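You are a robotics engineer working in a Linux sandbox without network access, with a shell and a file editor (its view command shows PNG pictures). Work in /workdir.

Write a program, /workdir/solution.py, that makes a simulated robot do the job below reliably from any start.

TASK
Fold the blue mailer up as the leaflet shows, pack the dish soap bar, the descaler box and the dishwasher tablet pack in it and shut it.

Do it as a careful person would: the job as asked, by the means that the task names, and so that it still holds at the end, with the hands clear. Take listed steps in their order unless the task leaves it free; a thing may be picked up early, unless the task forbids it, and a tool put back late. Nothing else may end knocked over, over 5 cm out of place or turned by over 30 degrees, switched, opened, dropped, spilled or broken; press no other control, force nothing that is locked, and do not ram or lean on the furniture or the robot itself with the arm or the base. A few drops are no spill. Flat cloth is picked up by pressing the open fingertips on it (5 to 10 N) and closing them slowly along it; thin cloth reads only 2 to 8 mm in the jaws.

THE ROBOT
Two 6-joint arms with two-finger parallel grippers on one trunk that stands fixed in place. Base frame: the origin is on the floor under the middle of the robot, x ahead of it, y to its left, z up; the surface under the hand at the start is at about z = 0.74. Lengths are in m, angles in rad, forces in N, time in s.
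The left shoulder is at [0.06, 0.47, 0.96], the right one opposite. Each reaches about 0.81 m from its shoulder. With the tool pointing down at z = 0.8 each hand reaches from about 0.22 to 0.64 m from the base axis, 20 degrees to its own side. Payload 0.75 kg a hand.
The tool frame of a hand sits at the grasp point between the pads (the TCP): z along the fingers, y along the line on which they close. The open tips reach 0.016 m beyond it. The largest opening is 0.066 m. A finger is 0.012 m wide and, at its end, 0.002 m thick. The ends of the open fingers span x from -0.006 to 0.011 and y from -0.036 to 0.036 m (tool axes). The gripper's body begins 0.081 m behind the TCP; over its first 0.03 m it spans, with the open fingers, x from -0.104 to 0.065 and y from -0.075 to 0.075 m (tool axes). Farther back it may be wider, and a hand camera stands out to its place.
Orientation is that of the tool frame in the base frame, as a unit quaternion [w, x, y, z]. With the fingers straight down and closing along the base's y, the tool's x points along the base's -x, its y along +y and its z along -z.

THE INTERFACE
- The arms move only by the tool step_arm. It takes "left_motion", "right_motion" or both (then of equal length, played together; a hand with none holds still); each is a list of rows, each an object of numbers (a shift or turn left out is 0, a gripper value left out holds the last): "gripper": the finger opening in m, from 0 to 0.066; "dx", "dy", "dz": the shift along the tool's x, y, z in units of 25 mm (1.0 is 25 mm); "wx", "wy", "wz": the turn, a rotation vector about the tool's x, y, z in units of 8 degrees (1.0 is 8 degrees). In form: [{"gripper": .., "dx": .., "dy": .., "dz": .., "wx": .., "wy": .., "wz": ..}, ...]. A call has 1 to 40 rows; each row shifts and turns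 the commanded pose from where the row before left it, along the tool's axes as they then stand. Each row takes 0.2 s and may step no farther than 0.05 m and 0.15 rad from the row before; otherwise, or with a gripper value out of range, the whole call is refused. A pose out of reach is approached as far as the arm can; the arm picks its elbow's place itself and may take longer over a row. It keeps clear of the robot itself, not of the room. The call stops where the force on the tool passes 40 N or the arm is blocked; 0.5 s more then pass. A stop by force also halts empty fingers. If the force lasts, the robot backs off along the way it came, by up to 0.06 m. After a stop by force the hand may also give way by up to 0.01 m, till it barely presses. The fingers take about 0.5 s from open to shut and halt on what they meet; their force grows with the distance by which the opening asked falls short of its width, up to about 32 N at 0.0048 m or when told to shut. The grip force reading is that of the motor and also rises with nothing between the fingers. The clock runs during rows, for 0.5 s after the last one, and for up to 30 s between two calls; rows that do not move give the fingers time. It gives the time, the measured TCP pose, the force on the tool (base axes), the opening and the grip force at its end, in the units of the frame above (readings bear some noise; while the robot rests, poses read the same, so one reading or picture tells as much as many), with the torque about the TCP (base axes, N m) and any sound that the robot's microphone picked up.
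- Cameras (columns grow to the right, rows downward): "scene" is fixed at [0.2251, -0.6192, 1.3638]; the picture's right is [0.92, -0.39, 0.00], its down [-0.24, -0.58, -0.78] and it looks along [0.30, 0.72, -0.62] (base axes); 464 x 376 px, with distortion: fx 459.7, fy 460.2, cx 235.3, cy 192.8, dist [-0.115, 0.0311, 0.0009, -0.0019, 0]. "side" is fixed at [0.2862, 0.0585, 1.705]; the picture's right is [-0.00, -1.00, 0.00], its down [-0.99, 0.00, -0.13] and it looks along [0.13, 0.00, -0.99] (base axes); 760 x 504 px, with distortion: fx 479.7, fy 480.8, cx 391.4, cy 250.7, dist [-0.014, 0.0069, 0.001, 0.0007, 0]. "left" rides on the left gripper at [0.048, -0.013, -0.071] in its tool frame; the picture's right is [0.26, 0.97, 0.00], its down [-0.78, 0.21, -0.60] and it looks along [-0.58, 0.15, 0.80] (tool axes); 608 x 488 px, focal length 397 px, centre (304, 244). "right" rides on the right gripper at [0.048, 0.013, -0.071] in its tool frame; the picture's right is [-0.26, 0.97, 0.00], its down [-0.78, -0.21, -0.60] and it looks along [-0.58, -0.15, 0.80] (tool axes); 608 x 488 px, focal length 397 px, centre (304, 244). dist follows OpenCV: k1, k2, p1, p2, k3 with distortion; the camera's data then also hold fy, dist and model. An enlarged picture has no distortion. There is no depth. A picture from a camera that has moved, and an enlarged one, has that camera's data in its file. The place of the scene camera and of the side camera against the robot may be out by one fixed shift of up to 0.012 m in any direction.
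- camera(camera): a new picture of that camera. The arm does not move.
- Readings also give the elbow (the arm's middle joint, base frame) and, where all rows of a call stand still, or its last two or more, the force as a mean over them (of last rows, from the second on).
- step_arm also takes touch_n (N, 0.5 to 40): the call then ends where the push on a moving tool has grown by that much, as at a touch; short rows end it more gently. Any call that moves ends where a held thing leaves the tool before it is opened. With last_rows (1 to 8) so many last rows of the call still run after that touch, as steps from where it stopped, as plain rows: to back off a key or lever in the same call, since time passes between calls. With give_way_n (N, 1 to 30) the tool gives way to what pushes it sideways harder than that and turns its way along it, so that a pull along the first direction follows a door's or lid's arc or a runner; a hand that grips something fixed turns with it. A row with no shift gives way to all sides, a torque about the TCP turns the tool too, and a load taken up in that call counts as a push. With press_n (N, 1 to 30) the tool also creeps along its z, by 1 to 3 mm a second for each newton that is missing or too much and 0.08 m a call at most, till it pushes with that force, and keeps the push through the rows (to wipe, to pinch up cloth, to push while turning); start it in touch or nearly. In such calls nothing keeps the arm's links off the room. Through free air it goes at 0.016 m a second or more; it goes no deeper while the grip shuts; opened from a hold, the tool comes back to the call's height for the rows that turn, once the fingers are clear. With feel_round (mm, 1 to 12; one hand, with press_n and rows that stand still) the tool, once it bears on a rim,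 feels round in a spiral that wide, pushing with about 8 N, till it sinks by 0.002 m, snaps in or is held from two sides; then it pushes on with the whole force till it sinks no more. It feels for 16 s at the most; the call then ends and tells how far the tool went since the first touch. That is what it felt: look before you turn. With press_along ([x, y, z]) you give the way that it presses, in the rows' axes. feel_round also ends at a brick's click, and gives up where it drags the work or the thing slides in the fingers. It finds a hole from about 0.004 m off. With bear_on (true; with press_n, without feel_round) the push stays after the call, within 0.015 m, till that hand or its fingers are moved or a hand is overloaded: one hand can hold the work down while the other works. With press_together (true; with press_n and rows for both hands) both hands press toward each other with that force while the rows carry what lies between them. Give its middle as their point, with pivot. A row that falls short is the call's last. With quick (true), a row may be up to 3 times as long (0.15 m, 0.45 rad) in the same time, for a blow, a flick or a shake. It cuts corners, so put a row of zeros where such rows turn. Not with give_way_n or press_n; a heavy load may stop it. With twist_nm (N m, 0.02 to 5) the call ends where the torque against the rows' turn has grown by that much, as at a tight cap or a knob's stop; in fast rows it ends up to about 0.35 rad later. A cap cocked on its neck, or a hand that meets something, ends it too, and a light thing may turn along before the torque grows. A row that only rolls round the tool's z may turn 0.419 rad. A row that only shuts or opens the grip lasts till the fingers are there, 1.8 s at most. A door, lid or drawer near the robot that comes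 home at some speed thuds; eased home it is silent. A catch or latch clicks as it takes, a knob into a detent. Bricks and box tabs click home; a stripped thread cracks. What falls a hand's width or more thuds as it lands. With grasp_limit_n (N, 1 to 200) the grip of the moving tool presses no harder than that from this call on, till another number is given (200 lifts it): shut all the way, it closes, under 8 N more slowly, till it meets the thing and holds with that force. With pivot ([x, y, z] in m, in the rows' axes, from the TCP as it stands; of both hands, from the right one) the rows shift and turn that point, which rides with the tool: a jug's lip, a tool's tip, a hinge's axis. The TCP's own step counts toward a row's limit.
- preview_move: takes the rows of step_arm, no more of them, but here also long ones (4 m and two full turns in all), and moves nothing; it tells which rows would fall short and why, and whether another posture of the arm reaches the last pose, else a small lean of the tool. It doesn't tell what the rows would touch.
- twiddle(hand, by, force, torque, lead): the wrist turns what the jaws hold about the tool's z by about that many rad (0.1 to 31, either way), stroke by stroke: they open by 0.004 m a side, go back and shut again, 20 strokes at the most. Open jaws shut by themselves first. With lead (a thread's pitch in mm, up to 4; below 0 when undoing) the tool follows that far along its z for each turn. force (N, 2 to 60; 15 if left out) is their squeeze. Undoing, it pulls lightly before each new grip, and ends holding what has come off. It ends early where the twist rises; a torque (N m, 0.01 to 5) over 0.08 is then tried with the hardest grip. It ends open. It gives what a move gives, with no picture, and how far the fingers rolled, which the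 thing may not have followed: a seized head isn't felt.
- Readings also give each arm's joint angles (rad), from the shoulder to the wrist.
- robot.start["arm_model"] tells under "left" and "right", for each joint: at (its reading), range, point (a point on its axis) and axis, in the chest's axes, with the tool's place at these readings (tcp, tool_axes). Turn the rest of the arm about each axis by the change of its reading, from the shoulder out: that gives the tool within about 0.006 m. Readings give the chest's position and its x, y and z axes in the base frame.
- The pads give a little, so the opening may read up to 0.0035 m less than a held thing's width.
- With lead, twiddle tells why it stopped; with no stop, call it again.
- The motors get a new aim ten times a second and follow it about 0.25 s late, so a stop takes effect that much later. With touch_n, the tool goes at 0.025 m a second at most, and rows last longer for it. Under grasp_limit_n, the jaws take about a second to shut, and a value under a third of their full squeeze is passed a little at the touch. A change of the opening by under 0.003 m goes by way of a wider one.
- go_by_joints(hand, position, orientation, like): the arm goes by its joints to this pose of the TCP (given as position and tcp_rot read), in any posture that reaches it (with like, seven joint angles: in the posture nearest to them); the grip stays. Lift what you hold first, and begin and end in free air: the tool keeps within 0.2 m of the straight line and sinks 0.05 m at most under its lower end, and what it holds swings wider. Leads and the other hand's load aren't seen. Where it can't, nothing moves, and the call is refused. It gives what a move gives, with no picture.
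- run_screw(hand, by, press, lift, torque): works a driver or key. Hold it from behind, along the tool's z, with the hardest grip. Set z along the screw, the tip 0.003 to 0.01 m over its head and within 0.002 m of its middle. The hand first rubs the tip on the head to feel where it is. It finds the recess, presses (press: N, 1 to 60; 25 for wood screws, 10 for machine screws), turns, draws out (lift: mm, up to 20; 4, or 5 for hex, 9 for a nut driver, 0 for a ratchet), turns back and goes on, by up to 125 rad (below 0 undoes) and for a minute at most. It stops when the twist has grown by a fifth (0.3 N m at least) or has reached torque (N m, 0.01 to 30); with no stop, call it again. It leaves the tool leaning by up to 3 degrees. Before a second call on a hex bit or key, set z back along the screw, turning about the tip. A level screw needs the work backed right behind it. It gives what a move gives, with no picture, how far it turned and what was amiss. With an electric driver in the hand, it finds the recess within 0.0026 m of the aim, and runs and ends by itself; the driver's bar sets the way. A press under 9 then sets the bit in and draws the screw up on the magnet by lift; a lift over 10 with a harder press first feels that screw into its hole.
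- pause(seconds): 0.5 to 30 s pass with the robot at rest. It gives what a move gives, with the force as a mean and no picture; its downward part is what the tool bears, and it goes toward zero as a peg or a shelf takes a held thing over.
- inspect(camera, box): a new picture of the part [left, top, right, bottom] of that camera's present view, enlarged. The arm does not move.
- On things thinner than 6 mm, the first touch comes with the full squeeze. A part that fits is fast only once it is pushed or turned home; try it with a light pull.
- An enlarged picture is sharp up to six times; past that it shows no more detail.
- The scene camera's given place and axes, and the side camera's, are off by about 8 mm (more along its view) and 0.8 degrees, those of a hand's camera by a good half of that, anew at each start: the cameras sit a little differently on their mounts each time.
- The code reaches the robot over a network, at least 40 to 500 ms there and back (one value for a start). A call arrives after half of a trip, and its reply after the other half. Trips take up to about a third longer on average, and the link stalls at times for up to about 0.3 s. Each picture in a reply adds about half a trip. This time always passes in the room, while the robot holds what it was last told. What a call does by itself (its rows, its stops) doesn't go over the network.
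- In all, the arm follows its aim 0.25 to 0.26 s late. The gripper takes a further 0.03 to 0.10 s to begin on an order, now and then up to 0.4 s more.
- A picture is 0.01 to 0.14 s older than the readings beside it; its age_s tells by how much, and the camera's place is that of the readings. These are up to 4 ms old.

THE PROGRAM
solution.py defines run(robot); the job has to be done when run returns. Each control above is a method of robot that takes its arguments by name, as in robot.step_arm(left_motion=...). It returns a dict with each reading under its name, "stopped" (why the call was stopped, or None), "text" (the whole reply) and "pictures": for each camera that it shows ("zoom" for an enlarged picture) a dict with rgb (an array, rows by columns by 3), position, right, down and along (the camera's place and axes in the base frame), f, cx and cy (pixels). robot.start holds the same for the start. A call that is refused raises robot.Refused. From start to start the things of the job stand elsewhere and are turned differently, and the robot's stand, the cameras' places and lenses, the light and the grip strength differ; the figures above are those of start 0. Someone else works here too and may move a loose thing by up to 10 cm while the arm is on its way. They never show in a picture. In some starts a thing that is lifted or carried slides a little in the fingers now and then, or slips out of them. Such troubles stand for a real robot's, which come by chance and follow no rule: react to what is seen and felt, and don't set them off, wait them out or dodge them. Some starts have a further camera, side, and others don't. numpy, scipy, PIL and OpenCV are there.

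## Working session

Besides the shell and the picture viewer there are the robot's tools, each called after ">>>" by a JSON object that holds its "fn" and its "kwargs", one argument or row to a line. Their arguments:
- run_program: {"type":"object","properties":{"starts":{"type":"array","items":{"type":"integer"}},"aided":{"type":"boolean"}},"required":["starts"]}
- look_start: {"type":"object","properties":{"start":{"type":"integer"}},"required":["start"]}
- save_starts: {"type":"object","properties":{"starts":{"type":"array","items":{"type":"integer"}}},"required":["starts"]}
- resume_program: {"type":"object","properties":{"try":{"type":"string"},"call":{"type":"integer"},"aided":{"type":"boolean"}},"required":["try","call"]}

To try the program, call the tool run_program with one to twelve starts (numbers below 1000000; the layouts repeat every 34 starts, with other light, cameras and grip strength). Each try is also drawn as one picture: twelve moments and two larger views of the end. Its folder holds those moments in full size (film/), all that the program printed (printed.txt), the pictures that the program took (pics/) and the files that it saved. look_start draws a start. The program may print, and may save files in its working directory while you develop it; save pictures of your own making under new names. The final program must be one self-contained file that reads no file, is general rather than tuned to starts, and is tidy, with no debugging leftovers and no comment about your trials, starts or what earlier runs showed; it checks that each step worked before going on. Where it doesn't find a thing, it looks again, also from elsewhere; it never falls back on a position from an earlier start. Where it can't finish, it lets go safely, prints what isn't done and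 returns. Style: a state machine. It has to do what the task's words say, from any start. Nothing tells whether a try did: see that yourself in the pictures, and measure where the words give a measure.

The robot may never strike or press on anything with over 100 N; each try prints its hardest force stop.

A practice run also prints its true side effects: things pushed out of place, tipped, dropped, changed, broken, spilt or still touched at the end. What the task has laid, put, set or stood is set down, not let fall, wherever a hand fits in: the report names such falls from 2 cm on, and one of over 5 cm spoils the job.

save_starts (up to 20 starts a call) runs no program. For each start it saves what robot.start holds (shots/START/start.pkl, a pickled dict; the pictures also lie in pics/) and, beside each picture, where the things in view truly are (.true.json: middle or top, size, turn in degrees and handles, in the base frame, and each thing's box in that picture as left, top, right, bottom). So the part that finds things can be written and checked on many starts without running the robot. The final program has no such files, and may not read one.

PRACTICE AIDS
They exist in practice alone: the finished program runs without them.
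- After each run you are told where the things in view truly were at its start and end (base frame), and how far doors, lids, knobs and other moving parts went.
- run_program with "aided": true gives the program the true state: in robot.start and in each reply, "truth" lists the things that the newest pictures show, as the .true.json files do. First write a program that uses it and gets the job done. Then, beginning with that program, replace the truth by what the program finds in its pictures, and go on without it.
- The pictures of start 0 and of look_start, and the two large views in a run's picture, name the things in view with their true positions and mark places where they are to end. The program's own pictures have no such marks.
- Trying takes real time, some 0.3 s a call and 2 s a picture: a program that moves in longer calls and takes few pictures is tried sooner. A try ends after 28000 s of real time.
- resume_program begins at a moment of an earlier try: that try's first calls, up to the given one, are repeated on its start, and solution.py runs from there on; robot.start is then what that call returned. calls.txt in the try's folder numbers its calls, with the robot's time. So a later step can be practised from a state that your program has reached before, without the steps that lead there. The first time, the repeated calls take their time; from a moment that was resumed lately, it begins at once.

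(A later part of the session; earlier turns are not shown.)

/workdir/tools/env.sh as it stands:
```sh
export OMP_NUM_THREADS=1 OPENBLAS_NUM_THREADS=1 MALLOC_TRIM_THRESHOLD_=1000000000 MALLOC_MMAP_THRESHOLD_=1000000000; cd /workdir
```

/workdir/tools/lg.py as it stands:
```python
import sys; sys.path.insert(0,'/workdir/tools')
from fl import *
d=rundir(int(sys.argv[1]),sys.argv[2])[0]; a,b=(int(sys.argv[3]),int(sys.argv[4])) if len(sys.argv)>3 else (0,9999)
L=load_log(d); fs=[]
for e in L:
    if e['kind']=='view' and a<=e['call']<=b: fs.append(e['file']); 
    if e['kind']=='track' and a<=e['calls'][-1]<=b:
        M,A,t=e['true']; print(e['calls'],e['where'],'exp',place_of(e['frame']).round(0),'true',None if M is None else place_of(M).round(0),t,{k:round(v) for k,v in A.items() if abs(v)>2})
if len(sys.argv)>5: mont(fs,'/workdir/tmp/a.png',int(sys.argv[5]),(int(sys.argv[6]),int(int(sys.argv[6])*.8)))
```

>>> {"fn": "run_program", "kwargs": {
  "starts": [173,147,149,150,151,152,153,154,155,156,157,158],
  "aided": true
}}

```text
start 173: the simulator could not run this start; take another

start 147: the simulator could not run this start; take another

start 149: the program ran to its end; ended at 1693 s after 829 calls; force stops 0; side effects: none; picture: runs/074_start149/film.png
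truly, at the start (base frame, m): blue mailer middle [0.274, -0.019, 0.741], turned -96.0 degrees; dish soap bar middle [0.51, 0.134, 0.749], turned 13.0 degrees; blue mailer inside top [0.278, -0.019, 0.743], turned -96.0 degrees; descaler box middle [0.486, 0.217, 0.748], turned 145.0 degrees; dishwasher tablet pack middle [0.544, -0.261, 0.748], turned 54.0 degrees; vent tube middle [0.372, 0.375, 0.8], turned -90.0 degrees; vent tube middle [0.442, 0.375, 0.8], turned -90.0 degrees; blue mailer left inner wall middle [0.292, 0.164, 0.741], turned to -0.0 degrees (shut 90.0, open 0.0); blue mailer left wall top middle [0.289, 0.13, 0.741], turned to -0.0 degrees (shut 90.0, open 0.0); blue mailer left back ear middle [0.359, 0.073, 0.741], turned to 0.0 degrees (shut 90.0, open 0.0); blue mailer left outer wall middle [0.285, 0.096, 0.741], turned to -0.0 degrees (shut 90.0, open 0.0); blue mailer right back ear middle [0.339, -0.125, 0.741], turned to 0.0 degrees (shut 90.0, open 0.0); vent tube middle [0.512, 0.375, 0.8], turned -90.0 degrees; blue mailer left lid wing middle [0.434, 0.061, 0.741], turned to 0.0 degrees (shut 90.0, open 0.0); blue mailer right outer wall middle [0.262, -0.133, 0.741], turned to -0.0 degrees (shut 90.0, open 0.0); blue mailer right wall top middle [0.259, -0.168, 0.741], turned to -0.0 degrees (shut 90.0, open 0.0)
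truly, at the end (base frame, m): blue mailer middle [0.371, -0.034, 0.741], turned -87.0 degrees; dish soap bar middle [0.375, -0.03, 0.769], turned 3.0 degrees; blue mailer inside top [0.375, -0.033, 0.743], turned -87.0 degrees; descaler box middle [0.375, 0.0, 0.751], turned 1.0 degrees; dishwasher tablet pack middle [0.375, -0.056, 0.751], turned 3.0 degrees; vent tube middle [0.372, 0.375, 0.8], turned -90.0 degrees; vent tube middle [0.442, 0.375, 0.8], turned -90.0 degrees; vent tube middle [0.512, 0.375, 0.8], turned -90.0 degrees; bottle teat middle [0.352, 0.465, 0.758], turned -90.0 degrees; blue mailer right wall top middle [0.375, -0.114, 0.805], turned to 82.0 degrees (shut 90.0, open 0.0); bottle teat middle [0.437, 0.465, 0.758], turned -90.0 degrees; blue mailer right outer wall middle [0.375, -0.117, 0.773], turned to 89.6 degrees (shut 90.0, open 0.0); blue mailer right front ear middle [0.347, -0.115, 0.773], turned to 89.3 degrees (shut 90.0, open 0.0); blue mailer right inner wall middle [0.375, -0.11, 0.775], turned to 97.3 degrees (shut 90.0, open 0.0); blue mailer right lid wing middle [0.377, -0.101, 0.78], turned to 100.1 degrees (shut 90.0, open 0.0); blue mailer right back ear middle [0.4, -0.112, 0.771], turned to 89.4 degrees (shut 90.0, open 0.0)
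truly, parts that move: blue mailer left inner wall turns from 90 (shut) to 0 (open) degrees: -0 at the start, -0 to 110.9 on the way, 98.1 at the end; blue mailer left wall top turns from 90 (shut) to 0 (open) degrees: -0 at the start, -0 to 99.4 on the way, 81.2 at the end; blue mailer left back ear turns from 90 (shut) to 0 (open) degrees: 0 at the start, -50.5 to 152.3 on the way, 89.4 at the end; blue mailer left outer wall turns from 90 (shut) to 0 (open) degrees: -0 at the start, -0.2 to 90.3 on the way, 89.6 at the end; blue mailer right back ear turns from 90 (shut) to 0 (open) degrees: 0 at the start, -50.5 to 144.1 on the way, 89.4 at the end; blue mailer left lid wing turns from 90 (shut) to 0 (open) degrees: 0 at the start, -5.9 to 172 on the way, 100 at the end; blue mailer right outer wall turns from 90 (shut) to 0 (open) degrees: -0 at the start, -0.1 to 90.4 on the way, 89.6 at the end; blue mailer right wall top turns from 90 (shut) to 0 (open) degrees: -0 at the start, -0 to 99.4 on the way, 82 at the end
calls 829 time 1693.3

start 150: the simulator could not run this start; take another

start 151: the program ran to its end; ended at 1421 s after 746 calls; force stops 0; side effects: none; picture: runs/074_start151/film.png
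truly, at the start (base frame, m): blue mailer middle [0.347, -0.048, 0.741], turned -129.0 degrees; dish soap bar middle [0.534, 0.176, 0.749], turned 43.0 degrees; blue mailer inside top [0.35, -0.05, 0.743], turned -129.0 degrees; descaler box middle [0.36, 0.237, 0.748], turned 81.0 degrees; dishwasher tablet pack middle [0.373, -0.308, 0.748], turned -9.0 degrees; blue mailer right back ear middle [0.343, -0.173, 0.741], turned to 0.0 degrees (shut 90.0, open 0.0); blue mailer right outer wall middle [0.274, -0.137, 0.741], turned to -0.0 degrees (shut 90.0, open 0.0); blue mailer back wall middle [0.407, -0.096, 0.741], turned to -0.0 degrees (shut 90.0, open 0.0); blue mailer right wall top middle [0.253, -0.165, 0.741], turned to -0.0 degrees (shut 90.0, open 0.0); blue mailer right front ear middle [0.225, -0.078, 0.741], turned to -0.0 degrees (shut 90.0, open 0.0); blue mailer right inner wall middle [0.231, -0.191, 0.741], turned to -0.0 degrees (shut 90.0, open 0.0); blue mailer front wall middle [0.287, 0.0, 0.741], turned to 0.0 degrees (shut 90.0, open 0.0); blue mailer right lid wing middle [0.405, -0.217, 0.741], turned to 0.0 degrees (shut 90.0, open 0.0); blue mailer lid middle [0.465, -0.143, 0.741], turned to -0.0 degrees (shut 90.0, open 0.0); blue mailer left front ear middle [0.35, 0.077, 0.741], turned to -0.0 degrees (shut 90.0, open 0.0); blue mailer left back ear middle [0.468, -0.017, 0.741], turned to 0.0 degrees (shut 90.0, open 0.0)
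truly, at the end (base frame, m): blue mailer middle [0.371, -0.041, 0.741], turned -85.0 degrees; dish soap bar middle [0.372, -0.041, 0.769], turned 5.0 degrees; blue mailer inside top [0.375, -0.041, 0.743], turned -85.0 degrees; descaler box middle [0.374, -0.003, 0.751], turned -3.0 degrees; dishwasher tablet pack middle [0.375, -0.065, 0.751], turned 5.0 degrees; vent tube middle [0.372, 0.375, 0.8], turned -90.0 degrees; vent tube middle [0.442, 0.375, 0.8], turned -90.0 degrees; vent tube middle [0.512, 0.375, 0.8], turned -90.0 degrees; blue mailer right wall top middle [0.378, -0.121, 0.805], turned to 81.8 degrees (shut 90.0, open 0.0); bottle teat middle [0.352, 0.465, 0.758], turned -90.0 degrees; bottle teat middle [0.437, 0.465, 0.758], turned -90.0 degrees; blue mailer right outer wall middle [0.378, -0.124, 0.773], turned to 89.6 degrees (shut 90.0, open 0.0); blue mailer right front ear middle [0.35, -0.124, 0.773], turned to 89.3 degrees (shut 90.0, open 0.0); blue mailer right inner wall middle [0.377, -0.117, 0.775], turned to 97.5 degrees (shut 90.0, open 0.0); blue mailer right lid wing middle [0.379, -0.109, 0.78], turned to 99.8 degrees (shut 90.0, open 0.0); blue mailer right back ear middle [0.403, -0.119, 0.771], turned to 89.4 degrees (shut 90.0, open 0.0)
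truly, parts that move: blue mailer right back ear turns from 90 (shut) to 0 (open) degrees: 0 at the start, -47 to 139.5 on the way, 89.4 at the end; blue mailer right outer wall turns from 90 (shut) to 0 (open) degrees: -0 at the start, -0.1 to 90.4 on the way, 89.6 at the end; blue mailer back wall turns from 90 (shut) to 0 (open) degrees: -0 at the start, -0 to 154.5 on the way, 91.2 at the end; blue mailer right wall top turns from 90 (shut) to 0 (open) degrees: -0 at the start, -0 to 99.3 on the way, 81.8 at the end; blue mailer right front ear turns from 90 (shut) to 0 (open) degrees: -0 at the start, -58.6 to 143.3 on the way, 89.3 at the end; blue mailer right inner wall turns from 90 (shut) to 0 (open) degrees: -0 at the start, -0 to 110.8 on the way, 97.5 at the end; blue mailer front wall turns from 90 (shut) to 0 (open) degrees: 0 at the start, 0 to 157.8 on the way, 86.1 at the end; blue mailer right lid wing turns from 90 (shut) to 0 (open) degrees: 0 at the start, 0 to 172 on the way, 99.8 at the end
lay the blank straight: the left hand did not get hold of the descaler box
FAILED lay the blank straight 48
calls 746 time 1421.2

start 152: the simulator could not run this start; take another

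start 153: the program ran to its end; ended at 1490 s after 809 calls; force stops 0; side effects: none; picture: runs/074_start153/film.png
truly, at the start (base frame, m): blue mailer middle [0.331, -0.111, 0.741], turned -74.0 degrees; dish soap bar middle [0.34, 0.214, 0.749], turned 84.0 degrees; blue mailer inside top [0.335, -0.11, 0.743], turned -74.0 degrees; descaler box middle [0.463, 0.128, 0.748], turned 144.0 degrees; dishwasher tablet pack middle [0.637, -0.272, 0.748], turned 134.0 degrees; vent tube middle [0.422, 0.325, 0.8], turned -90.0 degrees; blue mailer right outer wall middle [0.364, -0.221, 0.741], turned to -0.0 degrees (shut 90.0, open 0.0); blue mailer right wall top middle [0.374, -0.255, 0.741], turned to -0.0 degrees (shut 90.0, open 0.0); blue mailer left inner wall middle [0.279, 0.065, 0.741], turned to -0.0 degrees (shut 90.0, open 0.0); blue mailer right front ear middle [0.287, -0.228, 0.741], turned to -0.0 degrees (shut 90.0, open 0.0); blue mailer right inner wall middle [0.383, -0.287, 0.741], turned to -0.0 degrees (shut 90.0, open 0.0); blue mailer left wall top middle [0.289, 0.033, 0.741], turned to -0.0 degrees (shut 90.0, open 0.0); blue mailer right back ear middle [0.432, -0.185, 0.741], turned to 0.0 degrees (shut 90.0, open 0.0); blue mailer left back ear middle [0.375, 0.006, 0.741], turned to 0.0 degrees (shut 90.0, open 0.0); blue mailer left outer wall middle [0.299, -0.001, 0.741], turned to -0.0 degrees (shut 90.0, open 0.0); vent tube middle [0.492, 0.325, 0.8], turned -90.0 degrees
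truly, at the end (base frame, m): blue mailer middle [0.371, -0.056, 0.741], turned -88.0 degrees; dish soap bar middle [0.373, -0.055, 0.769], turned -178.0 degrees; blue mailer inside top [0.375, -0.056, 0.743], turned -88.0 degrees; descaler box middle [0.376, -0.021, 0.751], turned -178.0 degrees; dishwasher tablet pack middle [0.377, -0.079, 0.751], turned 180.0 degrees; vent tube middle [0.422, 0.325, 0.8], turned -90.0 degrees; vent tube middle [0.492, 0.325, 0.8], turned -90.0 degrees; vent tube middle [0.562, 0.325, 0.8], turned -90.0 degrees; bottle teat middle [0.402, 0.415, 0.758], turned -90.0 degrees; blue mailer right wall top middle [0.373, -0.136, 0.805], turned to 81.6 degrees (shut 90.0, open 0.0); bottle teat middle [0.487, 0.415, 0.758], turned -90.0 degrees; blue mailer right outer wall middle [0.373, -0.139, 0.773], turned to 89.6 degrees (shut 90.0, open 0.0); blue mailer right front ear middle [0.344, -0.137, 0.773], turned to 89.3 degrees (shut 90.0, open 0.0); blue mailer right inner wall middle [0.373, -0.132, 0.775], turned to 97.7 degrees (shut 90.0, open 0.0); blue mailer right lid wing middle [0.375, -0.124, 0.78], turned to 99.6 degrees (shut 90.0, open 0.0); blue mailer right back ear middle [0.398, -0.135, 0.771], turned to 89.4 degrees (shut 90.0, open 0.0)
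truly, parts that move: blue mailer right outer wall turns from 90 (shut) to 0 (open) degrees: -0 at the start, -0.1 to 90.4 on the way, 89.6 at the end; blue mailer right wall top turns from 90 (shut) to 0 (open) degrees: -0 at the start, -0 to 98.7 on the way, 81.6 at the end; blue mailer left inner wall turns from 90 (shut) to 0 (open) degrees: -0 at the start, -0 to 106.5 on the way, 97 at the end; blue mailer right front ear turns from 90 (shut) to 0 (open) degrees: -0 at the start, -46.1 to 138.1 on the way, 89.3 at the end; blue mailer right inner wall turns from 90 (shut) to 0 (open) degrees: -0 at the start, -0 to 110.7 on the way, 97.7 at the end; blue mailer left wall top turns from 90 (shut) to 0 (open) degrees: -0 at the start, -0.2 to 98.7 on the way, 82.3 at the end; blue mailer right back ear turns from 90 (shut) to 0 (open) degrees: 0 at the start, -46.5 to 143.8 on the way, 89.4 at the end; blue mailer left back ear turns from 90 (shut) to 0 (open) degrees: 0 at the start, -46.4 to 144.8 on the way, 89.4 at the end
calls 809 time 1490.1

start 154: the simulator could not run this start; take another

start 155: the program ran to its end; ended at 1554 s after 720 calls; force stops 0; side effects: none; picture: runs/074_start155/film.png
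truly, at the start (base frame, m): blue mailer middle [0.318, 0.087, 0.741], turned -90.0 degrees; dish soap bar middle [0.541, 0.252, 0.749], turned -144.0 degrees; blue mailer inside top [0.322, 0.087, 0.743], turned -90.0 degrees; descaler box middle [0.588, 0.372, 0.748], turned 105.0 degrees; dishwasher tablet pack middle [0.523, -0.177, 0.748], turned -153.0 degrees; blue mailer right outer wall middle [0.318, -0.028, 0.741], turned to -0.0 degrees (shut 90.0, open 0.0); blue mailer right front ear middle [0.242, -0.013, 0.741], turned to -0.0 degrees (shut 90.0, open 0.0); blue mailer right wall top middle [0.318, -0.063, 0.741], turned to -0.0 degrees (shut 90.0, open 0.0); blue mailer right inner wall middle [0.318, -0.097, 0.741], turned to -0.0 degrees (shut 90.0, open 0.0); vent tube middle [0.422, 0.475, 0.8], turned -90.0 degrees; blue mailer right back ear middle [0.393, -0.013, 0.741], turned to 0.0 degrees (shut 90.0, open 0.0); blue mailer front wall middle [0.241, 0.087, 0.741], turned to -0.0 degrees (shut 90.0, open 0.0); blue mailer left inner wall middle [0.318, 0.271, 0.741], turned to -0.0 degrees (shut 90.0, open 0.0); vent tube middle [0.492, 0.475, 0.8], turned -90.0 degrees; blue mailer left wall top middle [0.318, 0.237, 0.741], turned to -0.0 degrees (shut 90.0, open 0.0); blue mailer back wall middle [0.395, 0.087, 0.741], turned to -0.0 degrees (shut 90.0, open 0.0)
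truly, at the end (base frame, m): blue mailer middle [0.377, -0.004, 0.741], turned -86.0 degrees; dish soap bar middle [0.385, -0.004, 0.769], turned -177.0 degrees; blue mailer inside top [0.381, -0.004, 0.743], turned -86.0 degrees; descaler box middle [0.379, 0.031, 0.751], turned 2.0 degrees; dishwasher tablet pack middle [0.38, -0.026, 0.751], turned 2.0 degrees; blue mailer right wall top middle [0.382, -0.084, 0.805], turned to 81.2 degrees (shut 90.0, open 0.0); blue mailer right lid wing middle [0.432, -0.095, 0.848], turned to -0.7 degrees (shut 90.0, open 0.0); blue mailer right front ear middle [0.355, -0.085, 0.772], turned to 89.4 degrees (shut 90.0, open 0.0); blue mailer right outer wall middle [0.383, -0.087, 0.773], turned to 89.6 degrees (shut 90.0, open 0.0); blue mailer right inner wall middle [0.382, -0.08, 0.775], turned to 98.0 degrees (shut 90.0, open 0.0); blue mailer tuck flap middle [0.428, -0.001, 0.92], turned to 0.2 degrees (shut 90.0, open 0.0); blue mailer right back ear middle [0.409, -0.082, 0.772], turned to 89.4 degrees (shut 90.0, open 0.0); blue mailer front wall middle [0.331, -0.007, 0.773], turned to 87.8 degrees (shut 90.0, open 0.0); blue mailer lid middle [0.426, -0.001, 0.848], turned to 0.5 degrees (shut 90.0, open 0.0); blue mailer back wall middle [0.424, -0.001, 0.773], turned to 88.1 degrees (shut 90.0, open 0.0); vent tube middle [0.422, 0.475, 0.8], turned -90.0 degrees
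truly, parts that move: blue mailer right outer wall turns from 90 (shut) to 0 (open) degrees: -0 at the start, -0.1 to 90.4 on the way, 89.6 at the end; blue mailer right front ear turns from 90 (shut) to 0 (open) degrees: -0 at the start, -46.1 to 146.9 on the way, 89.4 at the end; blue mailer right wall top turns from 90 (shut) to 0 (open) degrees: -0 at the start, -0.6 to 99.2 on the way, 81.2 at the end; blue mailer right inner wall turns from 90 (shut) to 0 (open) degrees: -0 at the start, -0 to 109.5 on the way, 98 at the end; blue mailer right back ear turns from 90 (shut) to 0 (open) degrees: 0 at the start, -50.9 to 140.7 on the way, 89.4 at the end; blue mailer front wall turns from 90 (shut) to 0 (open) degrees: -0 at the start, -0 to 154 on the way, 87.8 at the end; blue mailer left inner wall turns from 90 (shut) to 0 (open) degrees: -0 at the start, -0 to 113 on the way, 96.3 at the end; blue mailer left wall top turns from 90 (shut) to 0 (open) degrees: -0 at the start, -0 to 99.2 on the way, 83 at the end
fold the left wing: the mailer does not look as it should
FAILED fold the left wing 653
fold the left wing: the mailer does not look as it should
FAILED fold the left wing 680
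fold the left wing: the mailer does not look as it should
FAILED fold the left wing 707
Not done: fold the left wing, fold the right wing, fold the tuck flap, shut the lid
calls 720 time 1550.1

start 156: the program ran to its end; ended at 1406 s after 745 calls; force stops 0; side effects: none; picture: runs/074_start156/film.png
truly, at the start (base frame, m): blue mailer middle [0.372, 0.011, 0.741], turned -92.0 degrees; dish soap bar middle [0.585, 0.118, 0.749], turned 122.0 degrees; blue mailer inside top [0.376, 0.011, 0.743], turned -92.0 degrees; descaler box middle [0.558, 0.219, 0.748], turned 54.0 degrees; dishwasher tablet pack middle [0.462, -0.242, 0.748], turned -147.0 degrees; blue mailer right outer wall middle [0.369, -0.104, 0.741], turned to -0.0 degrees (shut 90.0, open 0.0); blue mailer right front ear middle [0.294, -0.086, 0.741], turned to -0.0 degrees (shut 90.0, open 0.0); blue mailer right wall top middle [0.367, -0.139, 0.741], turned to -0.0 degrees (shut 90.0, open 0.0); blue mailer right inner wall middle [0.366, -0.173, 0.741], turned to -0.0 degrees (shut 90.0, open 0.0); blue mailer left front ear middle [0.3, 0.113, 0.741], turned to -0.0 degrees (shut 90.0, open 0.0); blue mailer left outer wall middle [0.376, 0.126, 0.741], turned to -0.0 degrees (shut 90.0, open 0.0); blue mailer right back ear middle [0.444, -0.091, 0.741], turned to 0.0 degrees (shut 90.0, open 0.0); blue mailer left wall top middle [0.377, 0.161, 0.741], turned to -0.0 degrees (shut 90.0, open 0.0); blue mailer front wall middle [0.296, 0.013, 0.741], turned to 0.0 degrees (shut 90.0, open 0.0); blue mailer left inner wall middle [0.378, 0.194, 0.741], turned to -0.0 degrees (shut 90.0, open 0.0); vent tube middle [0.422, 0.325, 0.8], turned -90.0 degrees
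truly, at the end (base frame, m): blue mailer middle [0.338, -0.036, 0.741], turned -93.0 degrees; dish soap bar middle [0.341, -0.036, 0.769], turned 178.0 degrees; blue mailer inside top [0.342, -0.037, 0.743], turned -93.0 degrees; descaler box middle [0.345, -0.004, 0.751], turned -4.0 degrees; dishwasher tablet pack middle [0.336, -0.061, 0.751], turned -2.0 degrees; vent tube middle [0.422, 0.325, 0.8], turned -90.0 degrees; vent tube middle [0.492, 0.325, 0.8], turned -90.0 degrees; vent tube middle [0.562, 0.325, 0.8], turned -90.0 degrees; bottle teat middle [0.402, 0.415, 0.758], turned -90.0 degrees; blue mailer right wall top middle [0.334, -0.117, 0.805], turned to 85.9 degrees (shut 90.0, open 0.0); bottle teat middle [0.487, 0.415, 0.758], turned -90.0 degrees; blue mailer right outer wall middle [0.334, -0.12, 0.773], turned to 89.6 degrees (shut 90.0, open 0.0); blue mailer right back ear middle [0.359, -0.118, 0.771], turned to 89.4 degrees (shut 90.0, open 0.0); blue mailer right inner wall middle [0.334, -0.113, 0.774], turned to 93.5 degrees (shut 90.0, open 0.0); blue mailer right lid wing middle [0.337, -0.105, 0.78], turned to 99.5 degrees (shut 90.0, open 0.0); blue mailer right front ear middle [0.304, -0.115, 0.774], turned to 89.3 degrees (shut 90.0, open 0.0)
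truly, parts that move: blue mailer right outer wall turns from 90 (shut) to 0 (open) degrees: -0 at the start, -0.1 to 90.4 on the way, 89.6 at the end; blue mailer right front ear turns from 90 (shut) to 0 (open) degrees: -0 at the start, -50.9 to 141.6 on the way, 89.3 at the end; blue mailer right wall top turns from 90 (shut) to 0 (open) degrees: -0 at the start, -0.1 to 99.2 on the way, 85.9 at the end; blue mailer right inner wall turns from 90 (shut) to 0 (open) degrees: -0 at the start, -0 to 111.8 on the way, 93.5 at the end; blue mailer left front ear turns from 90 (shut) to 0 (open) degrees: -0 at the start, -50.9 to 138.6 on the way, 89.3 at the end; blue mailer left outer wall turns from 90 (shut) to 0 (open) degrees: -0 at the start, -0.2 to 90.4 on the way, 89.6 at the end; blue mailer right back ear turns from 90 (shut) to 0 (open) degrees: 0 at the start, -46.8 to 141 on the way, 89.4 at the end; blue mailer left wall top turns from 90 (shut) to 0 (open) degrees: -0 at the start, -0 to 99.5 on the way, 85.7 at the end
calls 745 time 1405.9

start 157: the program ran to its end; ended at 1490 s after 747 calls; force stops 0; side effects: none; picture: runs/074_start157/film.png
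truly, at the start (base frame, m): blue mailer middle [0.367, 0.008, 0.741], turned -118.0 degrees; dish soap bar middle [0.337, 0.281, 0.749], turned 41.0 degrees; blue mailer inside top [0.37, 0.006, 0.743], turned -118.0 degrees; descaler box middle [0.596, 0.146, 0.748], turned 53.0 degrees; dishwasher tablet pack middle [0.356, -0.287, 0.748], turned 165.0 degrees; vent tube middle [0.422, 0.425, 0.8], turned -90.0 degrees; vent tube middle [0.492, 0.425, 0.8], turned -90.0 degrees; blue mailer right outer wall middle [0.313, -0.094, 0.741], turned to -0.0 degrees (shut 90.0, open 0.0); vent tube middle [0.562, 0.425, 0.8], turned -90.0 degrees; blue mailer right wall top middle [0.297, -0.125, 0.741], turned to -0.0 degrees (shut 90.0, open 0.0); blue mailer right back ear middle [0.387, -0.115, 0.741], turned to 0.0 degrees (shut 90.0, open 0.0); blue mailer right inner wall middle [0.281, -0.155, 0.741], turned to -0.0 degrees (shut 90.0, open 0.0); blue mailer right front ear middle [0.253, -0.045, 0.741], turned to -0.0 degrees (shut 90.0, open 0.0); blue mailer left inner wall middle [0.453, 0.17, 0.741], turned to -0.0 degrees (shut 90.0, open 0.0); blue mailer back wall middle [0.435, -0.028, 0.741], turned to -0.0 degrees (shut 90.0, open 0.0); blue mailer right lid wing middle [0.456, -0.147, 0.741], turned to 0.0 degrees (shut 90.0, open 0.0)
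truly, at the end (base frame, m): blue mailer middle [0.364, -0.024, 0.741], turned -89.0 degrees; dish soap bar middle [0.364, -0.023, 0.769], turned -1.0 degrees; blue mailer inside top [0.368, -0.024, 0.743], turned -89.0 degrees; descaler box middle [0.37, 0.015, 0.751], turned -3.0 degrees; dishwasher tablet pack middle [0.368, -0.048, 0.751], turned -179.0 degrees; vent tube middle [0.422, 0.425, 0.8], turned -90.0 degrees; vent tube middle [0.492, 0.425, 0.8], turned -90.0 degrees; vent tube middle [0.562, 0.425, 0.8], turned -90.0 degrees; blue mailer right wall top middle [0.366, -0.104, 0.805], turned to 82.4 degrees (shut 90.0, open 0.0); bottle teat middle [0.402, 0.515, 0.758], turned -90.0 degrees; blue mailer right outer wall middle [0.366, -0.107, 0.773], turned to 89.6 degrees (shut 90.0, open 0.0); blue mailer right front ear middle [0.336, -0.104, 0.774], turned to 89.3 degrees (shut 90.0, open 0.0); blue mailer right inner wall middle [0.365, -0.1, 0.775], turned to 96.9 degrees (shut 90.0, open 0.0); blue mailer right back ear middle [0.391, -0.103, 0.771], turned to 89.4 degrees (shut 90.0, open 0.0); blue mailer right lid wing middle [0.367, -0.092, 0.78], turned to 99.7 degrees (shut 90.0, open 0.0); bottle teat middle [0.487, 0.515, 0.758], turned -90.0 degrees
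truly, parts that move: blue mailer right outer wall turns from 90 (shut) to 0 (open) degrees: -0 at the start, -0.1 to 90.4 on the way, 89.6 at the end; blue mailer right wall top turns from 90 (shut) to 0 (open) degrees: -0 at the start, -0 to 99.5 on the way, 82.4 at the end; blue mailer right back ear turns from 90 (shut) to 0 (open) degrees: 0 at the start, -50.3 to 141.7 on the way, 89.4 at the end; blue mailer right inner wall turns from 90 (shut) to 0 (open) degrees: -0 at the start, -0 to 109.7 on the way, 96.9 at the end; blue mailer right front ear turns from 90 (shut) to 0 (open) degrees: -0 at the start, -61.4 to 143.3 on the way, 89.3 at the end; blue mailer left inner wall turns from 90 (shut) to 0 (open) degrees: -0 at the start, -0 to 111.7 on the way, 96.1 at the end; blue mailer back wall turns from 90 (shut) to 0 (open) degrees: -0 at the start, -0 to 155.6 on the way, 91.2 at the end; blue mailer right lid wing turns from 90 (shut) to 0 (open) degrees: 0 at the start, -0.4 to 172 on the way, 99.7 at the end
lay the blank straight: stopped in row 2 (left hand): the held thing left the tool; the commanded pose is now the measured one
FAILED lay the blank straight 105
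calls 747 time 1490.1

start 158: the program ran to its end; ended at 1430 s after 733 calls; force stops 0; side effects: none; picture: runs/074_start158/film.png
truly, at the start (base frame, m): blue mailer middle [0.305, 0.025, 0.741], turned -91.0 degrees; dish soap bar middle [0.287, 0.337, 0.749], turned -31.0 degrees; blue mailer inside top [0.309, 0.025, 0.743], turned -91.0 degrees; descaler box middle [0.521, 0.192, 0.748], turned -110.0 degrees; dishwasher tablet pack middle [0.477, -0.189, 0.748], turned -54.0 degrees; vent tube middle [0.372, 0.425, 0.8], turned -90.0 degrees; vent tube middle [0.442, 0.425, 0.8], turned -90.0 degrees; vent tube middle [0.512, 0.425, 0.8], turned -90.0 degrees; blue mailer left inner wall middle [0.307, 0.209, 0.741], turned to -0.0 degrees (shut 90.0, open 0.0); blue mailer left wall top middle [0.306, 0.175, 0.741], turned to -0.0 degrees (shut 90.0, open 0.0); blue mailer right outer wall middle [0.304, -0.09, 0.741], turned to -0.0 degrees (shut 90.0, open 0.0); blue mailer right front ear middle [0.229, -0.074, 0.741], turned to -0.0 degrees (shut 90.0, open 0.0); blue mailer right wall top middle [0.303, -0.125, 0.741], turned to -0.0 degrees (shut 90.0, open 0.0); blue mailer front wall middle [0.228, 0.026, 0.741], turned to 0.0 degrees (shut 90.0, open 0.0); blue mailer right back ear middle [0.379, -0.075, 0.741], turned to 0.0 degrees (shut 90.0, open 0.0); blue mailer left back ear middle [0.381, 0.124, 0.741], turned to 0.0 degrees (shut 90.0, open 0.0)
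truly, at the end (base frame, m): blue mailer middle [0.375, -0.015, 0.741], turned -90.0 degrees; dish soap bar middle [0.376, -0.015, 0.769], turned -180.0 degrees; blue mailer inside top [0.379, -0.015, 0.743], turned -90.0 degrees; descaler box middle [0.377, 0.023, 0.751], turned -179.0 degrees; dishwasher tablet pack middle [0.379, -0.04, 0.751], turned 0.0 degrees; vent tube middle [0.372, 0.425, 0.8], turned -90.0 degrees; vent tube middle [0.442, 0.425, 0.8], turned -90.0 degrees; vent tube middle [0.512, 0.425, 0.8], turned -90.0 degrees; blue mailer right wall top middle [0.375, -0.095, 0.805], turned to 80.8 degrees (shut 90.0, open 0.0); bottle teat middle [0.352, 0.515, 0.758], turned -90.0 degrees; bottle teat middle [0.437, 0.515, 0.758], turned -90.0 degrees; blue mailer right outer wall middle [0.375, -0.099, 0.773], turned to 89.6 degrees (shut 90.0, open 0.0); blue mailer right front ear middle [0.346, -0.095, 0.774], turned to 89.3 degrees (shut 90.0, open 0.0); blue mailer right inner wall middle [0.375, -0.092, 0.775], turned to 98.5 degrees (shut 90.0, open 0.0); blue mailer right back ear middle [0.401, -0.095, 0.771], turned to 89.4 degrees (shut 90.0, open 0.0); blue mailer right lid wing middle [0.378, -0.083, 0.78], turned to 99.7 degrees (shut 90.0, open 0.0)
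truly, parts that move: blue mailer left inner wall turns from 90 (shut) to 0 (open) degrees: -0 at the start, -0 to 111.2 on the way, 97.6 at the end; blue mailer left wall top turns from 90 (shut) to 0 (open) degrees: -0 at the start, -0 to 98.9 on the way, 81.6 at the end; blue mailer right outer wall turns from 90 (shut) to 0 (open) degrees: -0 at the start, -0.1 to 90.4 on the way, 89.6 at the end; blue mailer right front ear turns from 90 (shut) to 0 (open) degrees: -0 at the start, -40 to 137.4 on the way, 89.3 at the end; blue mailer right wall top turns from 90 (shut) to 0 (open) degrees: -0 at the start, -0 to 99.2 on the way, 80.8 at the end; blue mailer front wall turns from 90 (shut) to 0 (open) degrees: 0 at the start, 0 to 152.3 on the way, 82.7 at the end; blue mailer right back ear turns from 90 (shut) to 0 (open) degrees: 0 at the start, -51 to 142.1 on the way, 89.4 at the end; blue mailer left back ear turns from 90 (shut) to 0 (open) degrees: 0 at the start, -51 to 150.5 on the way, 89.4 at the end
calls 733 time 1430.2
```

```bash
cd /workdir; . tools/env.sh; ls -d runs/074*; ls runs/074_start173 2>/dev/null | head; free -m; df -h /workdir | tail -1; pgrep -af mock; dmesg 2>/dev/null | tail -3; cat /sys/fs/cgroup/memory.max /sys/fs/cgroup/memory.events 2>/dev/null; grep -v "park\|draw" tmp/mall.txt | cut -c1-150 | head -c 7000
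```

```text
runs/074_start147
runs/074_start149
runs/074_start150
runs/074_start151
runs/074_start152
runs/074_start153
runs/074_start154
runs/074_start155
runs/074_start156
runs/074_start157
runs/074_start158
runs/074_start173
pics
printed.txt
solution.py
start.pkl
states.txt
               total        used        free      shared  buff/cache   available
Mem:            3991         488        3439          13         344        3503
Swap:              0           0           0
/dev/vda        252G  8.3G   73G  11% /
start 0 [348. -39.  19.] front 240 right -395 rack 350.0
    [375 -10   0] [375 -10   0] [365   0   0] [365   0   0] [365   0   0] [365   0   0] [375  10   0] cal 29 calls 386 pics 257 t 1134 cpu 22
start 1 [297.  82. -28.] front 190 right -285 rack 435.0
    [405   0  10] [385 -10  10] [335   0   0] [315 -30  20] [305  40   0] [405   0  10] [385  10   0] cal 32 calls 443 pics 302 t 1286 cpu 24
start 2 [390.  39. -33.] front 180 right -295 rack 455.0
    [375 -10   0] [375 -10   0] [365   0   0] [365   0   0] [365   0   0] [365   0   0] [375  10   0] cal 32 calls 372 pics 260 t 1093 cpu 23
     pack the soap bar pick_up rack 8
start 3 [ 325. -175.   12.] front 195 right -495 rack 245.0
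    [ 365 -130    0] [335 -70   0] [ 365 -130    0] [365 -80   0] [345 -40   0] [ 365 -130    0] [425 -50 -10] cal 28 calls 449 pics 284 t 1320 cpu 52
     fold the left wing fold_wing rack -16
     fold the left wing look rack -12
start 4 [358. -42.   9.] front 195 right -400 rack 375.0
    [375 -10   0] [375 -10   0] [345 -10   0] [345 -10   0] [345 -10   0] [345 -10   0] [375  10   0] cal 31 calls 415 pics 276 t 1217 cpu 26
     stand the back wall up stand_back_wall leaflet -12
start 5 [ 447. -143.  -35.] front 290 right -445 rack 295.0
    [385 -50   0] [385 -50   0] [385 -50   0] [385 -50   0] [385   0   0] [385 -50   0] [385  10   0] cal 28 calls 416 pics 276 t 1223 cpu 23
start 6 [365. -29. -37.] front 235 right -390 rack 350.0
    [375 -10   0] [375 -10   0] [345   0   0] [345   0   0] [345   0   0] [345   0   0] [375  10   0] cal 28 calls 401 pics 273 t 1179 cpu 23
     lift the front wall lift_wall plate 8
start 7 [ 298. -124.   -1.] front 200 right -495 rack 255.0
    [ 415 -100   10] [335 -80 -10] [395 -70   0] [395 -70   0] [365 -20   0] [395 -70   0] [415 -30 -10] cal 26 calls 436 pics 282 t 1280 cpu 29
     raise the left wall raise_side q5 10
start 8 [353. -85.  -5.] front 240 right -445 rack 260.0
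    [375 -80   0] [375 -50   0] [365 -70 -20] [385 -40 -10] [355 -10 -10] [365 -70 -20] [365  20   0] cal 27 calls 418 pics 275 t 1240 cpu 25
     stand the back wall up stand_back_wall leaflet 6
start 9 [381. -39. -36.] front 235 right -455 rack 295.0
    [375 -50   0] [375 -50   0] [375 -50   0] [375 -50   0] [365 -20   0] [375 -50   0] [375  10   0] cal 29 calls 422 pics 275 t 1233 cpu 24
start 10 [258.  16. -10.] front 175 right -350 rack 395.0
    [375 -10   0] [375 -10   0] [345 -50 -20] [315 -30  20] [305 -20   0] [345 -50 -20] [395  20 -10] cal 32 calls 420 pics 280 t 1233 cpu 27
start 11 [ 354. -131.  -15.] front 250 right -445 rack 300.0
    [375 -10   0] [375 -10   0] [365   0   0] [365   0   0] [365   0   0] [365   0   0] [375  10   0] cal 28 calls 380 pics 254 t 1120 cpu 24
start 12 [270. -37.  -1.] front 190 right -440 rack 300.0
lift the back wall: the left arm cannot reach [438. -18.  27.]
   GAVE UP at lift the back wall
    [375 -80   0] [375 -50   0] [335 -50   0] [355 -30   0] [355 -30   0] [375 -80   0] [415 -60 -10] cal 27 calls 113 pics 76 t 316 cpu 12
start 13 [274. -19.  -6.] front 195 right -405 rack 340.0
    [375 -40   0] [375 -40   0] [335 -10   0] [355   0   0] [355   0   0] [375 -40   0] [375  10   0] cal 28 calls 435 pics 285 t 1287 cpu 26
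start 14 [394. -69. -10.] front 180 right -405 rack 325.0
    [ 415 -100   10] [385 -50   0] [395 -70   0] [395 -70   0] [365 -20   0] [395 -70   0] [415 -30 -10] cal 30 calls 410 pics 276 t 1206 cpu 26
     fold the left ears in fold_ears leaflet 2
     raise the left wall raise_side q5 9
     fold the left wing fold_wing leaflet -14
     fold the left wing look leaflet -12
start 15 [347. -48. -39.] front 190 right -390 rack 340.0
    [375 -30   0] [375 -30   0] [355 -20   0] [355 -20   0] [355 -20   0] [355 -20   0] [375  10   0] cal 30 calls 375 pics 256 t 1101 cpu 23
     stand the back wall up stand_back_wall leaflet 4
start 16 [308.  38.   4.] front 200 right -300 rack 450.0
    [375 -10   0] [375 -10   0] [365   0   0] [365   0   0] [365   0   0] [365   0   0] [375  10   0] cal 32 calls 371 pics 258 t 1092 cpu 22
start 17 [ 331. -111.   16.] front 240 right -440 rack 300.0
    [375 -40   0] [375 -50   0] [375 -40   0] [375 -40   0] [365 -20   0] [375 -40   0] [375  10   0] cal 28 calls 432 pics 280 t 1250 cpu 24
start 18 [320. -56.  20.] front 165 right -395 rack 290.0
    [405 -50  10] [405 -40   0] [375 -30   0] [375 -30   0] [375 -10   0] [375 -30   0] [375  10   0] cal 29 calls 421 pics 279 t 1220 cpu 25
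     fold the left wing fold_wing rack 8
start 19 [318.  87.  -0.] front 240 right -300 rack 460.0
    [375 -10   0] [375 -10   0] [365   0   0] [365   0   0] [365   0   0] [365   0   0] [375  10   0] cal 32 calls 405 pics 272 t 1180 cpu 25
start 20 [372.  11.  -2.] front 165 right -450 rack 300.0
    [375 -40   0] [375 -40   0] [375 -40   0] [375 -40   0] [365 -20   0] [375 -40   0] [375  10   0] cal 28 calls 423 pics 274 t 1233 cpu 28
start 21 [367.   8. -28.] front 240 right -345 rack 395.0
    [375 -10   0] [375 -10   0] [365   0   0] [365   0   0] [365   0   0] [365   0   0] [375  10   0] cal 31 calls 365 pics 255 t 1070 cpu 24
start 22 [305.  25.  -1.] front 185 right -345 rack 405.0
    [375 -10   0] [375 -10   0] [365 -10   0] [365 -10   0] [365 -10   0] [365 -10   0] [375  10   0] cal 31 calls 371 pics 253 t 1100 cpu 27
     stand the back wall up stand_back_wall leaflet 6
start 23 [284. -29. -17.] front 195 right -340 rack 400.0
    [ 365 -120    0] [365 -60   0] [ 365 -120    0] [325 -80  10] [315 -50  10] [ 365 -120    0] [425 -50 -10] cal 32 calls 415 pics 282 t 1204 cpu 29
     fold the left ears in fold_ears leaflet 6
start 24 [392.  61. -20.] front 255 right -350 rack 370.0
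    [375 -10   0] [375 -10   0] [365   0   0] [365   0   0] [365   0   0] [365   0   0] [375  10   0] cal 31 calls 401 pics 274 t 1174 cpu 24
start 25 [411. 124.   4.] front 195 right -300 rack 450.0
    [375 -10   0] [375 -10   0] [365   0   0] [365   0   0] [365   0   0] [365   0   0] [375  10   0] cal 32 calls 399 pics 268 t 1173 cpu 25
start 26 [299. -33. -13.] front 185 right -400 rack 280.0
    [375 -60   0] [355 -40   0] [375 -60   0] [375 -60   0] [365 -20   0] [375 -60   0] [415 -30 -10] cal 28 calls 427 pics 278 t 1252 cpu 26
start 27 [402. -60. -21.] front 280 right -390 rack 355.0
    [375 -30   0] [375 -30   0] [375 -30   0] [375 -30   0] [375 -10   0] [375 -30   0] [375  10   0] cal 31 calls 420 pics 279 t 1223 cpu 22
start 28 [ 416. -161.   -2.] front 240 right -490 rack 245.0
    [375 -90   0] [335 -70   0] [375 -90   0] [375 -60   0] [365 -20   0] [375 -90   0] [415 -60 -10] cal 27 calls 435 pics 281 t 1277 cpu 25
start 29 [372. -28.   0.] front 160 right -400 rack 350.0
    [375 -10   0] [375 -10   0] [365   0   0] [365   0   0] [365   0   0] [365   0   0] [375  10   0] cal 29 calls 412 pics 274 t 1206 cpu 24
start 30 [360. -86.  17.] front 175 right -450 rack 265.0
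    [375 -70   0] [365 -60   0] [375 -70   0] [375 -70   0] [355 -30   0] [375 -70   0] [415 -30 -10] cal 27 calls 417 pics 275 t 1
```

```bash
cd /workdir; . tools/env.sh; tail -n 12 runs/074_start155/states.txt | cut -c1-200; python3 tools/lg.py 74 155 620 655 4 400 | cut -c1-200 | head -c 2500
```

```text
raise right wall #414      ok 380 24 -1  ba91 fr89 lbe-32 lfe-22 rfe85 rt28
lock right wall #431 <click>     ok 380 23 -2  ba90 fr88 lbe-32 lfe-22 rfe89 ri98 rt81
fold left ears in #451      ok 378 -1 3 t1 ba90 fr90 lfe81 rbe89 rfe89 ri98 ro90 rt81
raise left wall #501      ok 377 -5 4  ba90 fr90 lfe85 lt26 rbe89 rfe89 ri98 ro90 rt81
lock left wall #514 <click>     ok 379 -4 4  ba88 fr88 lfe89 li96 rbe89 rfe89 ri98 ro90 rt81
set box down #530 ok
pack descaler box #530 [slide 0 0 0 0 0 0 0.90]     ok 379 -4 4  ba88 fr88 lfe89 li96 lo90 lt83 rfe89 ri98 rt81
pack tablet pack #566 [slide 0 0 0 0 0 0 0.85]     ok 378 -2 3  ba88 fr88 li96 lt83 rbe89 rfe89 ri98 ro90 rt81
pack soap bar #596 [slide -1 0 -2 0 8 0 0.75]     ok 377 -4 4  ba88 fr88 lfe89 li96 lt83 rfe89 ri98 rt81
fold left wing #626      FAILED 377 -4 4  ba88 fr88 lt83 rbe89 rfe89 ri98 ro90 rt81
fold left wing #653      FAILED 377 -4 4  ba88 fr88 lt83 rbe89 rfe89 ri98 ro90 rt81
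fold left wing #680      FAILED 377 -4 4  ba88 fr88 lt83 rbe89 rfe89 ri98 ro90 rt81
[628, 630, 631, 632, 633] step:1569/fold_wing:2167/hold_tuck:2153 exp [376.  -7.   3.] true [377.  -4.   4.] 0 {'right top': 81, 'right outer': 90, 'right inner': 98, 'right back ear': 89, 'front': 88
[635, 636, 637, 638] step:1569/fold_wing:2167/hold_tuck:2159 exp [376.  -7.   3.] true [377.  -4.   4.] 0 {'right top': 81, 'right back ear': 89, 'right outer': 90, 'right inner': 98, 'right front ear
[648, 650, 651, 652, 653] step:1572/recover:1590 exp [376.  -7.   3.] true [377.  -4.   4.] 0 {'right top': 81, 'right outer': 90, 'right inner': 98, 'right front ear': 89, 'front': 88, 'back': 88, 'l
```

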